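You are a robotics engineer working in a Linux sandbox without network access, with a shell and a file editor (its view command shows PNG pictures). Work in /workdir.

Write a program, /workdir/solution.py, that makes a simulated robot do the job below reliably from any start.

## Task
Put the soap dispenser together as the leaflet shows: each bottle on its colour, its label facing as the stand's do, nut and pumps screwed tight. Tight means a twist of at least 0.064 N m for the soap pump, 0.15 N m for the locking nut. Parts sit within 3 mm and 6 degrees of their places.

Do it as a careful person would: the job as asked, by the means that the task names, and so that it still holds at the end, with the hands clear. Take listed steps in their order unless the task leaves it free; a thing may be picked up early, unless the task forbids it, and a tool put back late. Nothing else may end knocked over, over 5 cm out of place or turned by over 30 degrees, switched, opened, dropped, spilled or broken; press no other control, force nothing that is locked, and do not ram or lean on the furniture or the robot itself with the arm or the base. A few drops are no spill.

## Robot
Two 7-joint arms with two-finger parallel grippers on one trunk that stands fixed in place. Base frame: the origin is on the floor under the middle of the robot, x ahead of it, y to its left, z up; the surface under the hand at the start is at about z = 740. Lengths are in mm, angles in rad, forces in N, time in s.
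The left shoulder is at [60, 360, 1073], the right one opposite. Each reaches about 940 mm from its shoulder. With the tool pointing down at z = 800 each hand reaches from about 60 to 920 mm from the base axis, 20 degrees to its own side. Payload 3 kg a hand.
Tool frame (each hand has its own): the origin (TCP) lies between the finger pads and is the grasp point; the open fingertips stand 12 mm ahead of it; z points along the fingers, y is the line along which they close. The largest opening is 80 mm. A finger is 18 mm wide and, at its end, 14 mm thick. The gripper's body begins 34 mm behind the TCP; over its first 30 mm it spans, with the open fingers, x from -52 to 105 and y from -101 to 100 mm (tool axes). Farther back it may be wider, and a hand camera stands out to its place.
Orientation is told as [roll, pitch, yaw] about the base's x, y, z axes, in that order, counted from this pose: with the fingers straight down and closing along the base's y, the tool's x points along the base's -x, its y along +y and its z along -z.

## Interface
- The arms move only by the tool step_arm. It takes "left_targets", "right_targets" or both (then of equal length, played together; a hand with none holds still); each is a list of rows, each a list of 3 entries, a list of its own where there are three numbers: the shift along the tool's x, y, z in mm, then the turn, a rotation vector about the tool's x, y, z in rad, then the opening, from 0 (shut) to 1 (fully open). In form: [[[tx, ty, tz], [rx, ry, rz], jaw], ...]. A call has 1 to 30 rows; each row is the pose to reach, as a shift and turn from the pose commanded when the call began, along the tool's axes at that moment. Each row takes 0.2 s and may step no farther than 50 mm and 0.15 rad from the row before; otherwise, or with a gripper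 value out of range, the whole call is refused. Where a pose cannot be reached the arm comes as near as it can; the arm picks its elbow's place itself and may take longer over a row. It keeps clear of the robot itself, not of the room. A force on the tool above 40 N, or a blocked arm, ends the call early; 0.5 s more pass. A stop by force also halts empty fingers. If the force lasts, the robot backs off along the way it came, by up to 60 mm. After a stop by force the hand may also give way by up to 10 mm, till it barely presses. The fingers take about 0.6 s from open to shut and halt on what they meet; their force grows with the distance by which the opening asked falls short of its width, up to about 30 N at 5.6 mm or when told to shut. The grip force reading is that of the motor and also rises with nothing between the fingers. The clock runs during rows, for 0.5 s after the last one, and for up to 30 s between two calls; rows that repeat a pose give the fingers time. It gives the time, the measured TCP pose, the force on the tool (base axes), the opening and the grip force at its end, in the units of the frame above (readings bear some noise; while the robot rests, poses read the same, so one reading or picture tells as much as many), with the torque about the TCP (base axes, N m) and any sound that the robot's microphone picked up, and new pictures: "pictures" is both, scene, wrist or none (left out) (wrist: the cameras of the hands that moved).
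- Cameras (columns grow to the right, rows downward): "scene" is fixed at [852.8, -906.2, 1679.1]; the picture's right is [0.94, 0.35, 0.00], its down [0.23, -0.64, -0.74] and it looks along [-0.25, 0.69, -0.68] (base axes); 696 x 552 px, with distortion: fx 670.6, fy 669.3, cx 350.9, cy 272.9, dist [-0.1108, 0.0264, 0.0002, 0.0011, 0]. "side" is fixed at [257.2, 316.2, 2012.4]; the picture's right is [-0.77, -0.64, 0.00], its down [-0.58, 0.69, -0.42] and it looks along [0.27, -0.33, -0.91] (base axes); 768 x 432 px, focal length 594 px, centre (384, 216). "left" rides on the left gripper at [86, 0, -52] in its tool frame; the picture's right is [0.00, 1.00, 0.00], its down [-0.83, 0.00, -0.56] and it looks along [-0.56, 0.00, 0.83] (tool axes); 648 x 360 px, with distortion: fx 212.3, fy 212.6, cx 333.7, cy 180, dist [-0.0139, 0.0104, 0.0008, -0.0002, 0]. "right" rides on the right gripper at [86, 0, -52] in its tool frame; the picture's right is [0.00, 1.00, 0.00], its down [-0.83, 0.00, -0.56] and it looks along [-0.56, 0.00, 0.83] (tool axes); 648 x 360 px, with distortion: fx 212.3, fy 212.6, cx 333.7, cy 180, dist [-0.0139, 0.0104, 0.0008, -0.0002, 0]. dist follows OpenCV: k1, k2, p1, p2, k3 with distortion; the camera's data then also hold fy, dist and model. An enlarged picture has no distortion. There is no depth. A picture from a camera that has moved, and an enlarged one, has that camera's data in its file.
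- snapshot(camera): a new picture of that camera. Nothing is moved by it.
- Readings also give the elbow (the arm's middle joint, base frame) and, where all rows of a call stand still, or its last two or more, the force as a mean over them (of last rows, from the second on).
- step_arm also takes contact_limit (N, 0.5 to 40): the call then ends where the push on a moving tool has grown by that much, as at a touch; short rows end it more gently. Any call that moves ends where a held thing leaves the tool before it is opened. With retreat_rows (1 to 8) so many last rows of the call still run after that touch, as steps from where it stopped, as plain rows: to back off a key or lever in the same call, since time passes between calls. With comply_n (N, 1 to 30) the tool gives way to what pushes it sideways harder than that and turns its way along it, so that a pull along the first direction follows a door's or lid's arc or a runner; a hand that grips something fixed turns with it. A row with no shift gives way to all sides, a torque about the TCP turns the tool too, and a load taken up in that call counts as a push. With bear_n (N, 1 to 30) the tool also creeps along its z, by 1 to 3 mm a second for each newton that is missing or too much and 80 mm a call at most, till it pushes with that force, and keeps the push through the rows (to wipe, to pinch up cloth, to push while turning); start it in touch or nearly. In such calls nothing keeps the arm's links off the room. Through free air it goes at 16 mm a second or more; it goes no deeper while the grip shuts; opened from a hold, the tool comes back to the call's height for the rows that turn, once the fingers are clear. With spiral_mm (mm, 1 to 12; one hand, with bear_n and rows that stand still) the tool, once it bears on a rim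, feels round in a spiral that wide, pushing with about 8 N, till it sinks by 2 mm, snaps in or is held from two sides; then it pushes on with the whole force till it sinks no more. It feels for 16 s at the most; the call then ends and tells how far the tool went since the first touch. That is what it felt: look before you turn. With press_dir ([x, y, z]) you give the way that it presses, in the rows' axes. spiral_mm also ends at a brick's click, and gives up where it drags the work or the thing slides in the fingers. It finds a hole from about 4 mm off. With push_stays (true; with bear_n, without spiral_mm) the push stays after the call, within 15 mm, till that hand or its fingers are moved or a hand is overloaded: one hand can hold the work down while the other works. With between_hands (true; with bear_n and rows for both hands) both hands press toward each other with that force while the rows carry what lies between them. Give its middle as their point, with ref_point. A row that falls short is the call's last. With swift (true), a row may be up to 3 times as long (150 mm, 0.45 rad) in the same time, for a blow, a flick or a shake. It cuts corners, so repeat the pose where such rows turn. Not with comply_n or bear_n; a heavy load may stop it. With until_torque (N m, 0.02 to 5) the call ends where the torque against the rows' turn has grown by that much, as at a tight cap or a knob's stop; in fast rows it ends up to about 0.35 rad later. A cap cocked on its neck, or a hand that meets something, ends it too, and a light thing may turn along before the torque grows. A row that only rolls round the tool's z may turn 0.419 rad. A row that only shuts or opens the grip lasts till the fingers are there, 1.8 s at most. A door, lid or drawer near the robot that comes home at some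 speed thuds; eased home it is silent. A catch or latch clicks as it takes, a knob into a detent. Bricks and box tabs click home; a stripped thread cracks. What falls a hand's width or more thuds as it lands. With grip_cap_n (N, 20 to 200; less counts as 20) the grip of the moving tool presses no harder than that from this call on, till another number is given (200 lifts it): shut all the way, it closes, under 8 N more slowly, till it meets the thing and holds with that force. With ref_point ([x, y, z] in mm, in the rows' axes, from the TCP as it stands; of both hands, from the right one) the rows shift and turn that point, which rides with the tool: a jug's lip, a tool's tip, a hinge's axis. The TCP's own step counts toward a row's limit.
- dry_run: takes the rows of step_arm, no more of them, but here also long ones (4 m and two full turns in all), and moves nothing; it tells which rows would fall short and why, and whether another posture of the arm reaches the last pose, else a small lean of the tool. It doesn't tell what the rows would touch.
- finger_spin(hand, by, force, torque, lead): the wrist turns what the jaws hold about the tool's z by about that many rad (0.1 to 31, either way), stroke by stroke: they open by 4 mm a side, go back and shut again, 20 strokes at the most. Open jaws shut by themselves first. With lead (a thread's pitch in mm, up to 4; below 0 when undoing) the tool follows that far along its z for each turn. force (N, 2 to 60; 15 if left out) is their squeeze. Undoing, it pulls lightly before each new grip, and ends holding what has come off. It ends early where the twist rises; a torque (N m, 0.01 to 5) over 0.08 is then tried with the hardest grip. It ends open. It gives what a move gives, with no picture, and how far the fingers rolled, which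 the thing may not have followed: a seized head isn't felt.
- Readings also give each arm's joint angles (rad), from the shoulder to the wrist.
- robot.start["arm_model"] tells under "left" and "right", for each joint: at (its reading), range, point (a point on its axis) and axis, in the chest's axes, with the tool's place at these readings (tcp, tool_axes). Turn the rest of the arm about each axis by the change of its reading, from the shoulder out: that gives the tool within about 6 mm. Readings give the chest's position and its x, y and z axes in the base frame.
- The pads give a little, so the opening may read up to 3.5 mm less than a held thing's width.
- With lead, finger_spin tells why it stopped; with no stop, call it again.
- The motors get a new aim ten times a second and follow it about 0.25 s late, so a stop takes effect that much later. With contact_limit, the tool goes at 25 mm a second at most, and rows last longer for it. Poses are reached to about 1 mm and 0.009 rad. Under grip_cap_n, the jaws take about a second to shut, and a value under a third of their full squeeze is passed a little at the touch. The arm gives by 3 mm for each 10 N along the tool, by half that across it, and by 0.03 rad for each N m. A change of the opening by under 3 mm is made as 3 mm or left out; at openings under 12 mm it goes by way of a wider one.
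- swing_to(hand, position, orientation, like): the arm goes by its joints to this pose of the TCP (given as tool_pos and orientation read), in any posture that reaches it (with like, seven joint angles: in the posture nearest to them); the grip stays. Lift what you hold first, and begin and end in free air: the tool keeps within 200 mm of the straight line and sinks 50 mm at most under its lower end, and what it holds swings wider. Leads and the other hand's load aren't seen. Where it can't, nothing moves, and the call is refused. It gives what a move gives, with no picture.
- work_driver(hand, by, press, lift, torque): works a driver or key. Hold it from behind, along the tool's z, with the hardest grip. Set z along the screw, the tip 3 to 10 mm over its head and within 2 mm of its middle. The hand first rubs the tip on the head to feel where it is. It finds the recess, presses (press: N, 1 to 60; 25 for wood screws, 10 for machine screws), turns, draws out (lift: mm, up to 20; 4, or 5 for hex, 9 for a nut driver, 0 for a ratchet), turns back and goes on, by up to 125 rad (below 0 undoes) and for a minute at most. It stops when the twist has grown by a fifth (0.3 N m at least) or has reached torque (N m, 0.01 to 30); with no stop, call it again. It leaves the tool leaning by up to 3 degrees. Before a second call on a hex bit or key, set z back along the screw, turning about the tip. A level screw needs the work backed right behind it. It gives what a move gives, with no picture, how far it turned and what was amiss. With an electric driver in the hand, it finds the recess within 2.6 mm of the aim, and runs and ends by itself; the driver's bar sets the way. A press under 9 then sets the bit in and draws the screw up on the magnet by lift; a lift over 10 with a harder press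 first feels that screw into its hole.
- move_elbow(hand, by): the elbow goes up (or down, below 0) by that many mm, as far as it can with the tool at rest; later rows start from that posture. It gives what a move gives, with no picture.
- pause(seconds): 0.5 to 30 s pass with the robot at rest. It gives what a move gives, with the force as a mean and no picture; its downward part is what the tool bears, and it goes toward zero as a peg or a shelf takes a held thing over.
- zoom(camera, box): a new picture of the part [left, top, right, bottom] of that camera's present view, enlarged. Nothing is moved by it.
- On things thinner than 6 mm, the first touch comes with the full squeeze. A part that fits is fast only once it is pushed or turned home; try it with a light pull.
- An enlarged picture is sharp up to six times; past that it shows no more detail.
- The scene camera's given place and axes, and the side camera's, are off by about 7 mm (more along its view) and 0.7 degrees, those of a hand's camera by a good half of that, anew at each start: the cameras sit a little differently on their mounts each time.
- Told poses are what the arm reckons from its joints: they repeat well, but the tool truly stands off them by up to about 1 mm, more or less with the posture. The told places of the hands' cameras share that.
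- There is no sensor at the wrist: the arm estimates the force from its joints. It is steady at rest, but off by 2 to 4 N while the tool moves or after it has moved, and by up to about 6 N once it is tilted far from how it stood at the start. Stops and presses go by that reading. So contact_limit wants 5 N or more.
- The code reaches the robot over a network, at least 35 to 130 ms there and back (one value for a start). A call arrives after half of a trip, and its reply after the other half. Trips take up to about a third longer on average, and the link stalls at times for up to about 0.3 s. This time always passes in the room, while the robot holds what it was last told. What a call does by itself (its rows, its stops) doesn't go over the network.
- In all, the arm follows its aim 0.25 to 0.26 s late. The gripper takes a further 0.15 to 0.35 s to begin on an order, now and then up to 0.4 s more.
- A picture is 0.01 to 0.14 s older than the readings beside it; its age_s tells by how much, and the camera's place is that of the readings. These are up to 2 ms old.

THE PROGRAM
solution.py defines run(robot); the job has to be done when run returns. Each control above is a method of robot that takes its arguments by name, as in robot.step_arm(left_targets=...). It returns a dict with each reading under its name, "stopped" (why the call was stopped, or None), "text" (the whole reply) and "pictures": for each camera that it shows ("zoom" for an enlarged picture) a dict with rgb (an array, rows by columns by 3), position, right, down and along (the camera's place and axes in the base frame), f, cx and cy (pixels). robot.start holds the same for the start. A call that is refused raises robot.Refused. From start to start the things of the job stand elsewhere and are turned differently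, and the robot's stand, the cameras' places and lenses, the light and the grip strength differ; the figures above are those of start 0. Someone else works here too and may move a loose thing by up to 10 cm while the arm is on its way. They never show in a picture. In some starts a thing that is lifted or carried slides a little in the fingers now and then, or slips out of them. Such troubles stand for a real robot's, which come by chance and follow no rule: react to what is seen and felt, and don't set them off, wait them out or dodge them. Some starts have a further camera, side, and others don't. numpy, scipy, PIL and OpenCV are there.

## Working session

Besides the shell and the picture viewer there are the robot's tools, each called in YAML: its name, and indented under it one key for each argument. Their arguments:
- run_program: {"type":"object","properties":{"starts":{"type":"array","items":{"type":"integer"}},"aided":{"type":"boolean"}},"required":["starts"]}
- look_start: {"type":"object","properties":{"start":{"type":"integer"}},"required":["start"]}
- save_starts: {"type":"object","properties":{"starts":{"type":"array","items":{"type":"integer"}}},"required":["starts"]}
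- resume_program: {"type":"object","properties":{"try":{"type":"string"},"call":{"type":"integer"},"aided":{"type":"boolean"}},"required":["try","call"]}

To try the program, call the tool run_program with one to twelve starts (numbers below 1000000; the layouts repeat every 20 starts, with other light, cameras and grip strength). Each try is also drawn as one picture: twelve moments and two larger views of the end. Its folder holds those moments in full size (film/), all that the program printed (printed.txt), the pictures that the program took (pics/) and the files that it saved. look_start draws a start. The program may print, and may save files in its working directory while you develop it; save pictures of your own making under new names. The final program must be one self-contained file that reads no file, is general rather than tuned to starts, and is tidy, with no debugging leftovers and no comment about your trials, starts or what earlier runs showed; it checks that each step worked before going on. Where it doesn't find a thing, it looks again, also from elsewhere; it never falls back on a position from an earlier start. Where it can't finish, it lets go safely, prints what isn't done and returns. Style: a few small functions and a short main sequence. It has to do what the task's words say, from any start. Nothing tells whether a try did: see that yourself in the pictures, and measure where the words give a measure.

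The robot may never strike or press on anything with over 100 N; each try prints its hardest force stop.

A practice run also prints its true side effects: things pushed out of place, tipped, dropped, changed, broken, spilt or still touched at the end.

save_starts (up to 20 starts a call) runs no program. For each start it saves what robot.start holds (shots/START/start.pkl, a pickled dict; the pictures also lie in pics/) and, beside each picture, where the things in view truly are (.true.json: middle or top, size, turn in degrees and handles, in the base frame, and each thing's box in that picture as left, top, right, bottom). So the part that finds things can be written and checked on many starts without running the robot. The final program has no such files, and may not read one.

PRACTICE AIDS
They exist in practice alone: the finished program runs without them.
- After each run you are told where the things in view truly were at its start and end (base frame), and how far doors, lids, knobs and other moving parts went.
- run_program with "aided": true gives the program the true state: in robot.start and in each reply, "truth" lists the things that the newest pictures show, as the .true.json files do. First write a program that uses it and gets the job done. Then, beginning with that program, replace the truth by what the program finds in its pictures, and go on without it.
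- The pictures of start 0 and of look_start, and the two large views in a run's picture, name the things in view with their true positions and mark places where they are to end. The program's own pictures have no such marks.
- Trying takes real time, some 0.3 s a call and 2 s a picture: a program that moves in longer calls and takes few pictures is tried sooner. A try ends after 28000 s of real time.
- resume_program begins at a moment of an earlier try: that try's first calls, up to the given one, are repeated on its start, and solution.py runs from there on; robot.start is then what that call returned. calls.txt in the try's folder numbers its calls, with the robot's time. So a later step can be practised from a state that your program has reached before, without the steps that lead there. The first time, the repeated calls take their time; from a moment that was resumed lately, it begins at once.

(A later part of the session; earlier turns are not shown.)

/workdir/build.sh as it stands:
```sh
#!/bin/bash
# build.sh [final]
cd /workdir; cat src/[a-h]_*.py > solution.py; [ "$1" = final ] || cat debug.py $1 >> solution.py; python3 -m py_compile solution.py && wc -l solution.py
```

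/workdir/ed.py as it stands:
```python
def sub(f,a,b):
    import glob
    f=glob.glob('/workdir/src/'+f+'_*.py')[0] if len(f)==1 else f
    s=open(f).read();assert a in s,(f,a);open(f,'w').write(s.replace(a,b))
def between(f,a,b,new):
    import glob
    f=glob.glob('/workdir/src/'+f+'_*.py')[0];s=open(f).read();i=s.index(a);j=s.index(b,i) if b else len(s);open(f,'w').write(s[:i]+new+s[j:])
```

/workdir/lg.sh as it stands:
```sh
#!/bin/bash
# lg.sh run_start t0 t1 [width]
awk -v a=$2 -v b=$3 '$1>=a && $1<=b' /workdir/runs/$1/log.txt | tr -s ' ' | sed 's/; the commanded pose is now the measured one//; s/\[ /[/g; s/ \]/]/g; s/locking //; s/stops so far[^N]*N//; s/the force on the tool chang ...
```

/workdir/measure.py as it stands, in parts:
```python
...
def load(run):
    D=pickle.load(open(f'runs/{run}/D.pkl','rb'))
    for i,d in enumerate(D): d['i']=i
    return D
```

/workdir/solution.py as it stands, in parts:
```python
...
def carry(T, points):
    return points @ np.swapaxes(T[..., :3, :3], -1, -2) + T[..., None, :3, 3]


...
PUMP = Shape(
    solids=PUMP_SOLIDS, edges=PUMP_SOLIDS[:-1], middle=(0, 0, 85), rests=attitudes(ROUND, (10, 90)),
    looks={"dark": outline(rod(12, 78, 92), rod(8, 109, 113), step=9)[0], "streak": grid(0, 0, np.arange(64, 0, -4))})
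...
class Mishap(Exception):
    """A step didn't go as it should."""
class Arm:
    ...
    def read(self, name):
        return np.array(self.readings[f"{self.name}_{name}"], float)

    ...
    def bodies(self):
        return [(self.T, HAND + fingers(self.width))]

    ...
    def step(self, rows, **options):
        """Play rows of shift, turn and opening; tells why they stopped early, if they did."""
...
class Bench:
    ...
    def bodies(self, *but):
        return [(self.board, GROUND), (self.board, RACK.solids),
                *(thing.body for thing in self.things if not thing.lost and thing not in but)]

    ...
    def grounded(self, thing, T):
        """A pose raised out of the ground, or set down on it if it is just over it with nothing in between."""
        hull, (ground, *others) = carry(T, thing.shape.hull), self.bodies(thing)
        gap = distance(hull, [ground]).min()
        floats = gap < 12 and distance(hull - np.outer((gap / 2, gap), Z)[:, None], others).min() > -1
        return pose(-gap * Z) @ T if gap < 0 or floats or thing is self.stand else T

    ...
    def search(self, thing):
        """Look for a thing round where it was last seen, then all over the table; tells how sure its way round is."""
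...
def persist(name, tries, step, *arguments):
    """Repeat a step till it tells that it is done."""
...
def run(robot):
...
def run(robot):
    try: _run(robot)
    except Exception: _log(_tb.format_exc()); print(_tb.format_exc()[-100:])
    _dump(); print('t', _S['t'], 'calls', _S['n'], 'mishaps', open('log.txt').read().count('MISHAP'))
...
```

```bash
cd /workdir && ./lg.sh 037_start92 395 586 175 | cut -c1-175 | awk 'NR<75'
```

```text
395 . 300 r step_ 5 [703.3 -303.8 950.1] e [0.1 -0.2 0.1] F [0.2 0.6 0.3] Tz -0.08 w 23.8 g28 j7 1.6
396 . 301 r swing 0 [704.3 -157.7 950.1] e [0.2 0.7 0.1] F [0.3 1.2 -1.] Tz 0.18 w 23.8 g28 j7 1.1
396 inhand nut v 130 share 0.58 0.59 [-1.1 -0.6 1. 0.1 -1.5 0.] kept [704.5 -157.9 942.6] tilt0 yaw45 
396 refit check_stand stand v [131] share 0.64 [704.9 -39.9 761.6] tilt0 yaw0 d[0.3 0.7 0.] r[0. -0. 0.4] 
398 . 304 r step_ 2 [705.3 -158. 930.3] e [0. -0.3 -0.3] F [1. 1.6 1.] Tz 0.11 w 23.8 g28 j7 1.1
398 inhand nut v 132 share 0.62 0.61 [-1.1 0.2 0.3 0. -1.2 0.] kept [705.5 -158.2 922.8] tilt0 yaw45 
398 refit check_stand stand v [133] share 0.65 [704.9 -40. 761.6] tilt0 yaw0 d[-0.1 -0.1 -0.] r[-0. -0. -0.1] 
399 . 307 r step_ 1 [705.4 -157.9 930.7] e [0.3 -0.2 0.1] F [1. 1.6 0.9] Tz 0.11 w 23.8 g28 j7 1.1
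403 . 308 r step_ 14 contact_limit [705.2 -158.4 885.1] e [0.1 -0.7 2.] F [0. 0.1 1.4] Tz -0.02 w 23.4 g28 j7 1.0 stopped in row 14 (right hand): TOUCH; the commanded pose now
404 . 309 r step_ 1 [705.2 -158. 885.1] e [0. 0.4 0.] F [-0.1 0.3 0.7] Tz -0.03 w 32.4 g0 j7 1.1
405 . 310 r step_ 3 [705.1 -158.2 914.6] e [-0.2 0.2 -0.5] F [0.3 1.6 -0.6] Tz -0.07 w 32.4 g0 j7 1.1
406 . 311 r step_ 1 [704.9 -158.1 935.] e [-0.4 0.3 -0.1] F [1.1 0.8 -0.2] Tz 0.12 w 32.4 g0 j7 1.1
407 . 313 r step_ 1 [704.9 -158.4 947.2] e [-0.4 0. 0.1] F [0.4 0.6 0.3] Tz 0.15 w 32.4 g0 j7 1.1
407 refit withdraw nut v [134, 135] share 0.62 [705.4 -158.2 877.6] tilt0 yaw45 d[0. 0.4 0.] r[0. -0.2 0.] 
407 orient [705.4 -158.2 877.6] tilt0 yaw45 sure 0.84
407 refit check_stand stand v [136] share 0.63 [705. -39.9 761.6] tilt0 yaw0 d[0.1 0.1 0.] r[0. 0. 0.2] 
409 . 316 r step_ 1 [704.9 -158.4 947.3] e [-0.4 0. 0.2] F [0.2 0.5 0.4] Tz 0.15 w 37.4 g0 j7 1.1
414 . 317 r swing 0 [705.7 -158.6 947.3] e [0.3 -0.4 0.3] F [0.8 0.5 0.3] Tz 0.14 w 37.4 g0 j7 -2.5
414 refit close_in nut v [137] share 0.62 [705.3 -158.3 877.7] tilt0 yaw45 d[-0.1 -0.1 0.1] r[0. -0. 0.] 
416 . 319 r step_ 2 [705.2 -158.5 928.8] e [-0.1 -0.2 0.3] F [0.1 1. 0.9] Tz 0.03 w 37.4 g0 j7 -2.6
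416 refit close_in nut v [137, 138] share 0.63 [705.2 -158.1 877.8] tilt0 yaw45 d[-0.1 0.2 0.1] r[0. -0. 0.] 
417 . 321 r step_ 1 [705.4 -158.4 929.1] e [0.2 -0.3 0.6] F [0.2 1.2 0.7] Tz 0.1 w 37.4 g0 j7 -2.5
419 . 322 r step_ 9 contact_limit [704.9 -158.2 883.9] e [-0.3 -0.1 0.3] F [1.6 1.3 1.] Tz 0.17 w 37.4 g0 j7 -2.5
420 . 323 r step_ 1 [705. -158.1 884.] e [-0.2 -0. 0.4] F [1.7 1.6 1.1] Tz 0.17 w 24.2 g28 j7 -2.5
423 . 324 r step_ 11 until_torque [705. -158.7 883.1] e [-0.2 -0.6 0.2] F [0. 0.5 1.5] Tz 0.2 w 24.2 g28 j7 1.5
428 . 325 r step_ 14 [705.4 -158.5 882.7] e [0.2 -0.4 -0.2] F [-0.3 0.6 0.3] Tz 0.04 w 24.6 g28 j7 -2.9
432 . 326 r step_ 12 until_torque [705.1 -158.1 881.5] e [-0.1 -0. -0.7] F [0.9 1.5 1.3] Tz 0.11 w 24.6 g28 j7 1.4
437 . 327 r step_ 14 [705. -158.4 882.7] e [-0.2 -0.3 0.5] F [-1.1 -0.2 0.1] Tz 0.17 w 24.2 g28 j7 -2.9
440 . 328 r step_ 12 until_torque [705.1 -158.6 881.6] e [-0.1 -0.5 0.2] F [0.4 1.4 0.] Tz -0.05 w 24.2 g27 j7 1.4
444 . 329 r step_ 14 [705.5 -158.3 881.6] e [0.3 -0.2 0.2] F [-0.2 -1.4 0.5] Tz -0.12 w 24.2 g28 j7 -2.9
446 . 330 r step_ 12 until_torque [705.5 -158.4 881.6] e [0.3 -0.3 0.9] F [0.5 1.2 0.1] Tz 0.17 w 24.2 g28 j7 -2.7 stopped in row 2 (right hand): the torque grew by the amount
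448 . 331 r step_ 11 until_torque [705.1 -158. 880.7] e [-0.4 0.4 -0.2] F [-3.2 1.5 1.] Tz 0.11 w 24.2 g28 j7 1.4
453 . 332 r step_ 14 [705.6 -158.2 881.4] e [0.1 0.2 0.5] F [0.9 1.7 0.6] Tz 0.09 w 24.2 g28 j7 -2.9
456 . 333 r step_ 12 until_torque [705.1 -158.1 880.5] e [-0.4 0.3 0.4] F [0.1 0.9 1.] Tz 0.28 w 24.2 g28 j7 1.4
461 . 334 r step_ 14 [705.7 -158.4 880.4] e [0.2 0. 0.3] F [1.2 1.3 1.] Tz 0.18 w 24.2 g28 j7 -2.9
464 . 335 r step_ 12 until_torque [705.2 -158. 879.4] e [-0.3 0.4 0.] F [0.6 3. 1.5] Tz 0.16 w 24.2 g27 j7 1.4
469 . 336 r step_ 14 [705.5 -158.3 880.] e [-0. 0.1 0.6] F [1.1 1.9 1.3] Tz 0.12 w 24.2 g28 j7 -2.9
472 . 337 r step_ 12 until_torque [705.3 -157.9 878.9] e [-0.2 0.5 0.3] F [1.3 2.6 0.9] Tz 0.15 w 24.2 g28 j7 1.4
476 . 338 r step_ 14 [705.8 -158.2 878.6] e [0.3 0.2 -0.] F [0.4 0.1 0.2] Tz 0.17 w 24.2 g28 j7 -2.9
480 . 339 r step_ 12 until_torque [705.1 -158. 877.6] e [-0.4 0.4 -0.3] F [-1.1 0.3 0.4] Tz 0.08 w 24.2 g28 j7 1.4
484 . 340 r step_ 14 [705.6 -158.1 878.7] e [0.1 0.3 0.8] F [0.1 0.2 1.8] Tz 0.23 w 24.2 g28 j7 -2.9
485 . 341 r step_ 1 until_torque [705.6 -158.3 878.7] e [0.1 0.1 0.8] F [1.2 -0.3 -0.4] Tz 0.13 w 24.2 g28 j7 -2.7
486 . 342 r step_ 1 [705.6 -158.2 878.7] e [0.1 0.2 0.8] F [0.5 -0.1 -0.3] Tz 0.05 w 34.3 g0 j7 -2.7
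487 . 343 r step_ 1 [705.6 -158.3 878.7] e [0.1 0.1 0.8] F [0.6 -0.2 -0.3] Tz 0.05 w 34.3 g0 j7 -2.7
488 . 344 r step_ 1 [705.6 -158.3 878.7] e [0.1 0.1 0.8] F [0.6 -0.2 -0.4] Tz 0.05 w 34.3 g0 j7 -2.7
531 . 345 r finge 0 [705.2 -158.8 879.2] e [0. 0. 0.] F [0. 1.4 1.6] Tz 0.03 w 37.8 g0 j7 -1.1 fingers rolled: 2.862 strokes: 6 stopped: the twist at the wrist rose to the tor
532 . 346 r step_ 1 [705. -158.9 878.1] e [-0.5 -0.5 0.2] F [0. 1.7 1.6] Tz -0.04 w 37.8 g0 j7 -1.1
543 . 347 r finge 0 [704.8 -160.5 878.8] e [0. 0. 0.] F [0.4 1. 0.8] Tz 0.17 w 37.8 g0 j7 1.9 fingers rolled: 3.142 strokes: 2
544 . 348 r step_ 1 [705.9 -158.4 877.5] e [0.4 0. -0.4] F [-0.1 0.9 1.6] Tz 0.28 w 37.8 g0 j7 1.9
566 . 349 r finge 0 [707.1 -158.9 877.8] e [0. 0. 0.] F [0.7 1.5 0.9] Tz 0.1 w 37.4 g0 j7 -1.0 fingers rolled: 0.0 strokes: 2 stopped: the twist at the wrist rose to the torqu
566 . 350 r step_ 1 [705.4 -157.7 877.6] e [-0.1 0.7 -0.3] F [1.1 1.3 1.1] Tz 0.05 w 37.4 g0 j7 -1.0
579 . 351 r finge 0 [710.3 -160.7 877.7] e [0. 0. 0.] F [0.2 -0.5 0.4] Tz 0.16 w 37.4 g0 j7 -0.9 fingers rolled: 0.0 strokes: 2 stopped: the twist at the wrist rose to the tor
579 TIGHTEN True
581 . 352 r step_ 4 [710.2 -160.3 877.3] e [-0.1 0.4 -0.4] F [0.7 1. 2.] Tz -0.01 w 37.4 g0 j7 0.3
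582 . 353 r step_ 1 [710.2 -160.9 877.7] e [-0.1 -0.2 0.] F [0. 1.3 2.] Tz 0.09 w 37.4 g0 j7 0.3
583 . 354 r step_ 4 [710. -160.8 907.8] e [-0.3 0.2 0.1] F [0.8 0.5 0.6] Tz 0.04 w 37.4 g0 j7 0.3
584 . 355 r step_ 1 [709.9 -160.7 927.9] e [-0.4 0.3 0.2] F [0.3 0.5 0.5] Tz 0.04 w 37.4 g0 j7 0.3
585 . 357 r step_ 1 [709.9 -160.9 946.4] e [-0.4 0.1 -0.9] F [-0.2 0.8 1.] Tz -0.05 w 37.4 g0 j7 0.3
585 refit withdraw nut v [139, 140] share 0.61 [710. -160.1 872.2] tilt0 yaw0 d[-0.3 0.6 0.1] r[-0. -0. -0.] 
585 orient [710. -160.1 872.2] tilt0 yaw0 sure 0.84
585 refit check_stand stand v [141] share 0.66 [707.9 -41.6 761.6] tilt0 yaw1 d[-1.6 1.1 0.] r[0. 0. 1.] 
585 screwed nut True 
585 INSTALL nut True
585 plan pump fit 24 cpu 0.2 None
585 plan pump stage 41 cpu 0.3 right w30 tilt35>35 off[0. 0. 0. 0. 0. 0.] cost 9.2 to [465.3 -80.3 755.] tilt90 yaw23
```

```bash
cd /workdir && python3 - <<'E'
from ed import *
between('h', "def persist(", "def run(robot)", '''def persist(name, tries, step, *arguments):
    """Repeat a step till it tells that it is done, unless it keeps meeting the same trouble."""
    troubles = ["it takes too many moves"]
    for _ in range(tries):
        try:
            if step(*arguments):
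                return
        except Mishap as mishap:
            troubles.append(str(mishap))
            if troubles[-8:] == 8 * troubles[-1:]:
                break
    raise Mishap(f"at the {name}: {troubles[-1]}")


''')
E
./build.sh final; tail -42 solution.py
python3 - <<'E'
import ast,re,collections
s=open('/workdir/solution.py').read();t=ast.parse(s)
words=collections.Counter(n.id if isinstance(n,ast.Name) else n.attr for n in ast.walk(t) if isinstance(n,(ast.Name,ast.Attribute)) and isinstance(n.ctx,ast.Load))
defs={n.name for n in ast.walk(t) if isinstance(n,(ast.FunctionDef,ast.ClassDef))}|{(n.id if isinstance(n,ast.Name) else n.attr) for n in ast.walk(t) if isinstance(n,(ast.Name,ast.Attribute)) and isinstance(n.ctx,ast.Store)}|{a.asname or a.name for n in ast.walk(t) if isinstance(n,(ast.Import,ast.ImportFrom)) for a in n.names}
print('unused',[d for d in defs if not words[d]])
for f in ast.walk(t):
    if isinstance(f,ast.FunctionDef):
        used={n.id for n in ast.walk(f) if isinstance(n,ast.Name) and isinstance(n.ctx,ast.Load)}
        u=[a.arg for a in f.args.args if a.arg not in used]+[n.id for n in ast.walk(f) if isinstance(n,ast.Name) and isinstance(n.ctx,ast.Store) and n.id not in used and n.id!='_']
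        if u: print(f.name,u)
print('longest',sorted((f.end_lineno-f.lineno+1,f.name) for f in ast.walk(t) if isinstance(f,ast.FunctionDef))[-6:], 'widest',max(map(len,s.split('\n'))))
print([l for l in s.split('\n') if re.search(r'open\(|pickle|truth|debug|trial |run \d|TODO|print\(',l)])
E
python3 mock.py 0 1 | cut -c1-160
```

```text
1659 solution.py
def install(bench, part):
    """Take the next step in fitting a part; tells whether it is done."""
    bench.find_lost()
    if part.shape in THREADS:
        return bring(bench, part, pose(TRAVEL * Z) @ attitudes(ROUND), TRAVEL) and screw(bench, part)
    if part.shape is BAR:
        return bring(bench, part, attitudes((0, 180)))
    return (bring(bench, part, attitudes(0))
            and (bench.turn_right(part, bench.look_from_front(part)) > 0.3 or bench.search(part) > 0.3)
            and sits_at(part, bench.seat(part)[None]))


def persist(name, tries, step, *arguments):
    """Repeat a step till it tells that it is done, unless it keeps meeting the same trouble."""
    troubles = ["it takes too many moves"]
    for _ in range(tries):
        try:
            if step(*arguments):
                return
        except Mishap as mishap:
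            troubles.append(str(mishap))
            if troubles[-8:] == 8 * troubles[-1:]:
                break
    raise Mishap(f"at the {name}: {troubles[-1]}")


def run(robot):
    bench = Bench(robot)
    try:
        persist("first look", 3, bench.take_stock)
        for part in bench.loose[1:]:
            with suppress(Mishap):
                persist(part.name, 6, make_way, bench, part)
        for part in list(bench.loose):
            persist(part.name, 24, install, bench, part)
            bench.join(part)
        print("The dispenser is assembled.")
    except Mishap as mishap:
        print(f"Stopped {mishap}. Not fitted: {', '.join(part.name for part in bench.loose)}.")
    for arm in bench.arms:
        with suppress(Mishap):
            bench.park(arm)
unused ['_', '__init__', 'ndimage', 'run', '__post_init__']
longest [(22, 'likeness'), (22, 'plan_move'), (27, 'align'), (27, 'grips'), (27, 'put'), (29, 'screw')] widest 139
['        print("The dispenser is assembled.")', '        print(f"Stopped {mishap}. Not fitted: {\', \'.join(part.name for part in bench.loose)}.")']
0 ye:l42/0 bl:l42/35 bl:l42/0 gr:l42/0 ba:r52/0 nu:r24/3| pu:r30/0| pu:r41/30 pu:r30/45| pu:r41/30 pu:r30/45|  sim659 pics113 cpu9
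1 gr:l42/6* ye:l42/0 bl:l42/35 bl:l42/0 gr:l42/45 gr:l42/0 ba:l52/0 nu:l24/2| pu:l30/25| pu:r30/25 pu:r30/45| pu:r41/15 pu:r30/35|  sim744 pics125 cpu13
```

```bash
cd /workdir && sed -i '/^from scipy import ndimage$/d' src/a_geometry.py && ./build.sh final; echo 101; ./lg.sh 037_start101 153 258 165 | grep -vE "swing|orient" | head -42; echo 103; ./lg.sh 037_start103 554 594 165 | grep -vE "swing|orient|None" | head -16
```

```text
1658 solution.py
101
153 . 125 l step_ 5 [508.2 550. 950.4] e [-1. -1.6 0.2] F [0.3 0.5 -0.1] Tz -0.19 w 51.1 g0 j7 -2.0
153 refit withdraw green v [77, 78] share 0.6 [497.6 507.5 761.9] tilt91 yaw93 d[2.2 -2.2 -2.] r[0.6 -3.7 4.1] 
153 plan yellow fit 1 cpu 0.2 left w42 tilt0>0 off[0. 0. 0. 0. 0. 0.] cost 4.8 to [655.1 171.9 811.] tilt0 yaw0
155 . 127 l step_ 1 [508.3 550. 950.4] e [-0.9 -1.6 0.2] F [0. 0.4 0.3] Tz -0.24 w 51.1 g0 j7 -2.0
157 refit close_in yellow v [79] share 0.67 [754.3 142.6 800.6] tilt0 yaw-142 d[0.1 0.3 -0.1] r[0.1 0.1 0.1] 
159 . 130 l step_ 6 [754.2 142.8 889.6] e [-0.1 0.2 -0.] F [-0.5 0.6 2.2] Tz -0.21 w 51.1 g0 j7 -0.6
159 refit close_in yellow v [79, 80] share 0.68 [754.2 142.8 800.6] tilt0 yaw-142 d[-0.1 0.2 0.] r[0. 0. -0.] 
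160 . 132 l step_ 1 [754.3 142.6 889.6] e [0.1 -0.2 -0.] F [-0.5 0.5 1.8] Tz -0.22 w 51.1 g0 j7 -0.6
163 . 133 l step_ 9 contact_limit [754. 142.6 844.5] e [-0.2 -0.2 -0.1] F [0.2 -0.2 1.9] Tz 0.03 w 51.1 g0 j7 -0.6
164 . 134 l step_ 1 [754. 142.6 844.6] e [-0.2 -0.2 -0.] F [0.1 -0.2 1.8] Tz 0.01 w 41.9 g30 j7 -0.6
165 . 135 l step_ 1 [754.3 142.8 853.8] e [0.1 -0. 0.2] F [0.4 -0.1 0.2] Tz -0.03 w 41.5 g29 j7 -0.6
166 . 136 l step_ 3 [754. 142.9 889.9] e [-0.2 0.1 0.3] F [-0.4 0.6 -0.2] Tz -0.19 w 41.2 g28 j7 -0.6
168 . 137 l step_ 5 [754.3 143.2 1028.9] e [0.1 0.4 0.] F [-0.4 1. 0.] Tz -0.24 w 41.2 g28 j7 -0.6
172 inhand yellow v 81 share 0.49 0.52 [1.3 -0.1 2.2 -0.2 0.7 0.6] UPDATED [654.8 169.8 984.9] tilt1 yaw-0 
172 refit check_stand stand v [82] share 0.72 [654.9 109.1 761.6] tilt0 yaw0 d[-0.2 -0.8 0.] r[0. -0. 0.] 
175 . 141 l step_ 11 [655.3 172.7 899.8] e [0.4 0.1 -0.1] F [0.6 0.2 0.7] Tz 0.03 w 41.2 g28 j7 1.7
175 inhand yellow v 83 share 0.45 0.45 [-0.5 0.2 1.1 0. 0.7 0.2] kept [655.5 171. 855.9] tilt0 yaw0 
175 refit check_stand stand v [84] share 0.68 [654.2 109.7 761.6] tilt0 yaw0 d[-0.7 0.6 0.] r[0. 0. 0.4] 
176 . 144 l step_ 1 [654.6 173.2 899.6] e [0.8 0. -0.3] F [0.6 -0.1 0.3] Tz -0.02 w 41.2 g28 j7 1.7
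179 . 145 l step_ 14 contact_limit [654.2 172.5 863.1] e [0.4 -0.7 10.7] F [-0.7 0.3 3.6] Tz -0.05 w 41.2 g27 j7 1.7 stopped in row 13 (left hand): TOUCH; the comman
179 inhand yellow v 85 share 0.42 0.43 [-1.1 0.1 4. -0. 3. 0.3] kept [654.1 171. 819.2] tilt0 yaw0 
179 refit check_stand stand v [86] share 0.67 [654.6 109.6 761.6] tilt0 yaw0 d[0.4 -0.1 -0.] r[-0. -0. -0.1] 
197 . 148 l step_ 3 spiral_mm [651.6 170. 862.6] e [-2.6 -2.5 -0.5] F [10.5 6.9 7.7] Tz -0.39 w 41.2 g27 j7 1.7 the left tool went since the first touch: [-2.5, -2.6
197 MISHAP the yellow doesn't go in
197 . 149 l step_ 1 [651.6 169.8 862.6] e [0. -0.2 0.] F [10.4 6.5 7.7] Tz -0.36 w 41.2 g28 j7 1.7
200 . 150 l step_ 10 [649.9 167.7 1004.8] e [-1.7 -2.3 -4.7] F [-1.7 0.5 -0.8] Tz -0.17 w 41.2 g28 j7 1.8
201 . 151 l step_ 1 [649.7 167.7 1028.] e [-0.2 0. -0.9] F [0. 0.7 -1.] Tz -0.18 w 41.2 g28 j7 1.8
205 inhand yellow v 87 share 0.49 0.55 [1. 0.2 0.7 1.6 -0.4 -0.1] UPDATED [752.9 142.2 984.5] tilt2 yaw-142 
208 . 154 l step_ 12 [755. 140.9 890.4] e [-0.5 0.3 0.2] F [-0.6 1.1 1.6] Tz -0.08 w 41.2 g28 j7 -0.6
208 inhand yellow v 88 share 0.56 0.58 [-0.9 -0.3 1.1 0.6 0.3 0.5] kept [753.7 143.2 845.8] tilt0 yaw-142 
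209 . 156 l step_ 1 [755. 140.9 890.5] e [-0.5 0.3 0.3] F [-0.5 1.1 1.] Tz -0.07 w 41.2 g28 j7 -0.6
212 . 157 l step_ 15 contact_limit [755.3 140.2 853.] e [-0.2 -0.4 14.8] F [0.2 -0.6 2.5] Tz 0.0 w 41.2 g27 j7 -0.6 stopped in row 13 (left hand): TOUCH; the command
213 . 158 l step_ 1 [755.4 140.2 852.9] e [0.1 0. -0.1] F [0.5 -0.9 2.2] Tz -0.02 w 50.2 g0 j7 -0.6
215 . 159 l step_ 4 [755.2 140.4 882.4] e [0.6 0.6 -0.6] F [-0.2 0. -0.1] Tz -0.25 w 50.2 g0 j7 -0.6
216 . 160 l step_ 1 [755.2 140.4 903.5] e [0.6 0.6 0.5] F [0.4 0. 2.5] Tz -0.28 w 50.2 g0 j7 -0.6
217 . 162 l step_ 2 [754.7 140.1 948.5] e [0.1 0.3 0.4] F [-0.3 0.1 0.2] Tz -0.26 w 50.2 g0 j7 -0.6
217 refit withdraw yellow v [89, 90] share 0.68 [754.8 140.3 800.7] tilt0 yaw-142 d[0.8 -2.1 -7.6] r[0.2 0.2 0.2] 
217 SEARCH stand
231 spot stand True 0.52 [654.1 109.7 761.8] tilt0 yaw0 cpu 2.1
231 SEARCH yellow
257 spot yellow True 0.47 [755.3 139.5 800.7] tilt0 yaw-142 cpu 1.8
257 plan yellow fit 1 cpu 0.2 left w42 tilt0>0 off[0. 0. 0. 0. 0. 0.] cost 6.9 to [654. 171.7 811.2] tilt0 yaw0
103
554 . 392 l step_ 1 [654.2 -90.2 946.6] e [0. 0.3 -0.4] F [-1.2 -0.7 1.] Tz 0.09 w 52.1 g0 j7 -1.7
554 refit withdraw pump v [137, 138] share 0.63 [653.8 -91.7 877.] tilt0 yaw-0 d[-0.3 -1.1 -0.] r[0. 0. 0.] 
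554 refit check_stand stand v [139] share 0.68 [654. -91.6 761.6] tilt0 yaw-0 d[-0.1 -1. 0.] r[-0. 0. -0.1] 
554 screwed pump True 
554 INSTALL pump True
554 plan pump stage 35 cpu 0.2 left w41 tilt15>15 off[0. 0. 0. 0. 0. 0.] cost 9.3 to [415.1 -170.3 755.] tilt90 yaw-178
556 . 395 l step_ 1 [654.2 -90.4 946.7] e [0. 0.1 -0.3] F [-1. -0.7 1.3] Tz 0.09 w 49.0 g0 j7 -1.7
558 refit close_in pump v [140] share 0.67 [459.4 -261.2 759.1] tilt89 yaw-180 d[-0.5 -1.6 3.9] r[-0.1 -0. -0.8] 
561 . 398 l step_ 13 [455.3 -271.4 820.9] e [-0. 0.1 0.7] F [-0.4 -0.5 0.7] Tz 0.09 w 49.0 g0 j7 -1.9
561 refit close_in pump v [140, 141] share 0.69 [459.6 -260.9 760.5] tilt89 yaw-179 d[0.1 0.3 1.4] r[0.3 0. -0.] 
562 . 400 l step_ 1 [455.5 -271.7 820.] e [0. -0.4 -0.2] F [-0.9 -0.7 1.1] Tz 0.1 w 49.0 g0 j7 -1.9
564 . 401 l step_ 9 contact_limit [454.9 -271.3 776.3] e [-0.6 0. -0.2] F [-0.3 -0.7 -0.1] Tz 0.42 w 49.0 g0 j7 -1.9
566 . 402 l step_ 1 [454.9 -271.3 776.5] e [-0.6 0. -0.] F [-0.4 -0.6 0.2] Tz 0.42 w 17.9 g39 j7 -1.9
566 MISHAP the fingers didn't get hold of the pump
566 . 403 l step_ 1 [454.9 -271.3 776.5] e [-0.6 0. -0.] F [-0.3 -0.6 0.3] Tz 0.42 w 17.9 g38 j7 -1.9
568 . 404 l step_ 1 [454.8 -271.5 776.8] e [-0.7 -0.2 0.3] F [-0.3 -0.7 0.7] Tz 0.38 w 26.9 g0 j7 -1.9
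```

```bash
cd /workdir && echo 92; ./lg.sh 037_start92 108 146 165 | grep -vE "swing|orient|None" | head -16;  echo 98; ./lg.sh 037_start98 522 555 165 | grep -vE "swing|orient|None" | tail -15
```

```text
92
108 spot pump True 0.49 [739.4 -220.7 765.8] tilt91 yaw120 cpu 1.7
108 plan pump stage 46 cpu 0.2 right w45 tilt15>15 off[0. 0. 0. 0. 0. 0.] cost 16.9 to [625. -480.4 755.] tilt90 yaw129
113 . 98 r step_ 1 [733. -222. 1068.1] e [-0.4 0.3 -0.3] F [1.1 1.1 0.4] Tz 0.12 w 54.2 g0 j7 2.0
115 refit close_in pump v [65] share 0.62 [739. -221.3 765.8] tilt91 yaw98 d[-0.4 -0.6 -0.] r[-0. 0. -0.1] 
118 . 101 r step_ 13 [749.2 -215.2 826.5] e [0.2 0.2 0.] F [0.2 0.5 0.6] Tz 0.2 w 54.2 g0 j7 1.8
118 refit close_in pump v [65, 66] share 0.61 [739. -220.8 765.7] tilt91 yaw99 d[-0. 0.6 -0.] r[0. -0.3 0.] 
119 . 103 r step_ 1 [749. -215.3 826.4] e [0.1 -0.5 -0.1] F [0.3 0.7 0.4] Tz 0.11 w 54.2 g0 j7 1.8
122 . 104 r step_ 9 contact_limit [749.3 -215.2 791.3] e [0.4 -0.4 9.8] F [0.1 0.4 0.3] Tz 0.14 w 54.2 g0 j7 1.8 stopped in row 9 (right hand): TOUCH; the commanded 
122 MISHAP the hand met something on its way to the pump
122 . 105 r step_ 1 [749.4 -215. 791.6] e [0.1 0.2 0.3] F [0.1 0.2 0.4] Tz 0.15 w 54.2 g0 j7 1.8
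123 . 106 r step_ 1 [748.2 -214.5 792.] e [-1.1 0.7 0.7] F [-0.1 1.7 0.6] Tz 0.05 w 54.2 g0 j7 1.8
125 . 107 r step_ 4 [748.5 -214.7 837.] e [-0.8 0.5 0.7] F [0.3 1.8 0.3] Tz -0.03 w 54.2 g0 j7 1.8
126 . 108 r step_ 4 [748.5 -214.7 951.1] e [-0.8 0.5 0.4] F [1. 1.5 -0.6] Tz 0.09 w 54.2 g0 j7 1.8
126 SEARCH pump
146 spot pump True 0.47 [739.5 -220.6 765.9] tilt92 yaw-160 cpu 1.5
146 plan pump stage 47 cpu 1.5 right w41 tilt18>15 off[-0.9 -5.7 -0.4 -7.3 0.1 0.] cost 13.8 to [625. -480.4 754.9] tilt90 yaw39
98
522 plan nut fit 24 cpu 0.2 right w24 tilt39>45 off[0. 0. 0. 0. 0. 0.] cost 8.8 to [655.4 -57.4 878.1] tilt0 yaw120
524 . 405 r step_ 1 [654.6 60.4 946.4] e [0.8 -0.4 -0.7] F [-1.3 1.5 -1.] Tz 0.1 w 33.5 g0 j7 -0.9
525 refit close_in nut v [166] share 0.6 [542.8 -338.9 752.8] tilt85 yaw50 d[0.9 0.4 -0.1] r[-0.5 0.8 -0.7] 
529 . 408 r step_ 15 [546.7 -336.2 803.8] e [-0. -0.1 0.3] F [-0.3 1.9 1.] Tz 0.24 w 33.5 g0 j7 -0.3
529 refit close_in nut v [166, 167] share 0.58 [542.9 -338.8 752.9] tilt84 yaw49 d[0. 0.1 0.1] r[0.4 -0.5 0.1] 
530 . 410 r step_ 1 [546.4 -336. 803.5] e [-0.3 -0. -0.] F [0. 0.6 0.7] Tz 0.01 w 33.5 g0 j7 -0.3
532 . 411 r step_ 9 contact_limit [547.9 -336.7 766.] e [1.2 -0.7 7.3] F [-0.7 1.3 -0.7] Tz 0.17 w 33.5 g0 j7 -0.3 stopped in row 9 (right hand): TOUCH; the commande
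532 MISHAP the hand met something on its way to the nut
533 . 412 r step_ 1 [546.6 -335.7 766.3] e [-1.3 1. 0.3] F [-0.6 1.3 0.] Tz 0.19 w 33.5 g0 j7 -0.3
534 . 413 r step_ 1 [546.7 -335.8 766.3] e [-1.2 0.9 0.3] F [-0.7 1.3 -0.2] Tz 0.22 w 33.5 g0 j7 -0.3
535 . 414 r step_ 3 [547.2 -335.8 811.5] e [-0.7 0.9 0.5] F [-0.8 2.1 -1.6] Tz 0.19 w 33.5 g0 j7 -0.3
537 . 415 r step_ 5 [548.5 -335.9 950.] e [0.6 0.8 0.3] F [-0.7 2.7 -1.3] Tz 0.29 w 33.5 g0 j7 -0.4
537 SEARCH nut
555 spot nut True 0.55 [541.9 -339.2 752.7] tilt86 yaw33 cpu 2.2
555 plan nut fit 24 cpu 0.2 right w24 tilt31>55 off[0. 0. 0. 0. 0. 0.] cost 11.3 to [655.4 -57.4 878.1] tilt0 yaw-15
```

```bash
cd /workdir && grep -E "spot pump|orient" runs/037_start103/log.txt | awk '$1<45 || ($1>560 && $1<600)' | tr -s ' '; ./lg.sh 037_start103 593 610 165 | grep -E "refit|plan"; python3 - <<'E'
import pickle,numpy as np
np.set_printoptions(suppress=True,precision=2,linewidth=200)
V=pickle.load(open('/workdir/runs/037_start103/V.pkl','rb'))
for n in (140,141,142):
    for T,l in V['views'][n]['things'][-3:]:
        if not l or T[0,3]<500: print(n,T[:3].T.round(2).tolist())
print(V['stand'][:3,3])
E
ls runs/037_start103/pics | sed -n '1,4p;283,292p'
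```

```text
39 spot pump True 0.58 [745.6 14. 765.7] tilt90 yaw156 cpu 2.1
39 spot pump True 0.56 [ 564.7 -407.1 755.2] tilt90 yaw178 cpu 2.1
39 spot pump True 0.56 [ 459.9 -259.6 755.2] tilt89 yaw-150 cpu 2.2
39 orient [588.5 154. 800.8] tilt0 yaw78 sure 1.34
39 orient [479. 163.9 800.6] tilt0 yaw-92 sure 0.67
39 orient [754.7 145.2 800.8] tilt0 yaw22 sure 0.72
39 orient [547.8 -90.6 765.9] tilt0 yaw-0 sure 1.00
39 orient [ 489.9 -337.4 758.7] tilt3 yaw-0 sure 0.95
39 orient [745.6 14. 765.7] tilt90 yaw-46 sure 1.00
39 orient [ 564.7 -407.1 755.2] tilt90 yaw176 sure 1.00
39 orient [ 459.9 -259.6 755.2] tilt89 yaw-179 sure 1.00
593 spot pump True 0.59 [ 460.4 -266.2 759.6] tilt90 yaw-179 cpu 1.4
593 orient [ 460.4 -266.2 759.6] tilt90 yaw-179 sure 1.00
593 plan pump fit 24 cpu 0.2 left w30 tilt21>75 off[0. 0. 0. 0. 0. 0.] cost 15.9 to [653.8 -153.6 883.] tilt0 yaw-120
606 refit close_in pump v [152] share 0.67 [459.1 -268.1 757.9] tilt90 yaw-179 d[-1.3 -1.9 -1.7] r[0. -0. 0.2] 
610 refit close_in pump v [152, 153] share 0.63 [459.2 -268.7 758.1] tilt90 yaw-179 d[0.1 -0.6 0.2] r[-0.6 -0. 0.] 
140 [[-0.86, -0.02, 0.52], [-0.51, -0.03, -0.86], [0.03, -1.0, 0.01], [457.12, -174.69, 753.95]]
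141 [[-0.86, -0.01, 0.52], [-0.51, -0.02, -0.86], [0.02, -1.0, 0.02], [457.87, -176.22, 757.69]]
142 [[-0.86, -0.01, 0.52], [-0.51, -0.02, -0.86], [0.02, -1.0, 0.01], [458.08, -175.96, 759.49]]
[655.25 -90.72 750.62]
000_left.json
000_left.png
000_right.json
000_right.png
432_zoom.json
432_zoom.png
435_zoom.json
435_zoom.png
436_zoom.json
436_zoom.png
439_zoom.json
439_zoom.png
441_zoom.json
441_zoom.png
```

```bash
cd /workdir && ls runs/037_start103/pics/*.png | wc -l; ls runs/037_start103/pics/*zoom.png | sed 's/.*\///; s/_zoom.png//' | tr '\n' ' '; grep -n -E "^ *(39[5-9]|40[0-3]) " runs/037_start103/calls.txt | cut -c1-120
```

```text
170
003 006 007 008 009 010 011 013 014 015 016 017 018 021 022 023 024 025 026 028 029 030 031 032 033 036 037 042 043 044 045 046 047 050 051 052 053 054 055 057 058 059 060 061 062 065 066 067 068 069 070 072 073 077 079 089 090 093 094 101 103 104 107 110 112 122 123 126 127 134 136 137 140 146 148 157 158 161 162 168 171 172 174 180 182 191 192 194 195 202 204 205 208 211 219 220 223 224 230 232 233 237 239 277 279 280 283 285 294 295 297 298 304 307 308 312 314 343 345 346 352 355 363 365 371 374 377 379 388 389 391 392 399 401 402 405 407 432 435 436 439 441 452 453 456 457 459 460 462 463 465 466 471 473 482 483 485 486 492 494 495 498 500 528 530 531 395:395 555.8 s step_arm
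396:396 557.8 s swing_to
397:397 557.9 s zoom
398:398 561.1 s step_arm
399:399 561.2 s zoom
400:400 562.0 s step_arm
401:401 564.4 s step_arm
402:402 565.5 s step_arm
403:403 566.3 s step_arm
```

```bash
cd /workdir && python3 - <<'E'
from PIL import Image
I=[Image.open(f'runs/037_start103/pics/{n}_zoom.png') for n in (439,441,471,473)]
I=[i.resize((int(i.width*300/i.height),300)) for i in I]
o=Image.new('RGB',(sum(i.width for i in I),300));x=0
for i in I:o.paste(i,(x,0));x+=i.width
o.thumbnail((1500,300));o.save('v/p103.png')
E
```

```text
(no output)
```

View /workdir/v/p103.png

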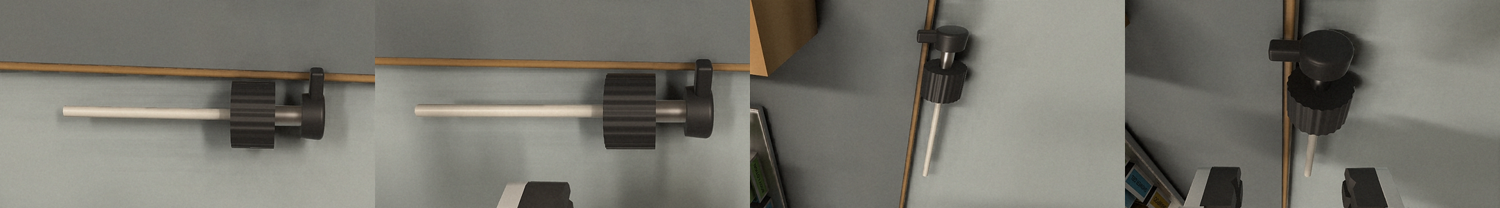

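```bash
cd /workdir && python3 - <<'E'
from ed import *
sub('g', '''        hull, (ground, *others) = carry(T, thing.shape.hull), self.bodies(thing)
''', '''        hull = carry(T, PUMP.rims[0] if thing.shape is PUMP else thing.shape.hull)      # a nozzle is seen too roughly to count
        ground, *others = self.bodies(thing)
''')
E
./build.sh final; python3 mock.py 3 4 12 14 | cut -c1-160; rm -rf bak/src_038; cp -r src bak/src_038; cp solution.py bak/final_038.py; md5sum solution.py; grep -c "development only" solution.py
```

```text
1659 solution.py
3 ye:r42/0 bl:r42/0 gr:l42/0 ba:r52/0 nu:r24/2| pu:r30/25| pu:l30/0 pu:l30/25| pu:l41/15 pu:r30/45|  sim668 pics107 cpu9
4 ye:l42/0 bl:l42/0 gr:l42/0 ba:r52/0 nu:r24/20| pu:l30/25 pu:l30/25| pu:r41/30 pu:r30/45| pu:r41/1 pu:r30/45|  sim688 pics113 cpu9
12 pu:r45/15 ye:l42/0 bl:r42/20 bl:r42/0 gr:l42/0 ba:r52/0 nu:r24/20| pu:r5/0 pu:r30/45| pu:r41/30 pu:r30/45| pu:r30/35|  sim720 pics119 cpu10
14 ba:r52/0 pu:r13/1 ye:l42/0 bl:l42/0 gr:l42/0 ba:r52/0 nu:r24/0| pu:r41/0 pu:l30/45| pu:r41/30 pu:r30/35| pu:r30/45|  sim708 pics119 cpu10
04c3b768f90f1c30e34479d21765129f  solution.py
0
```

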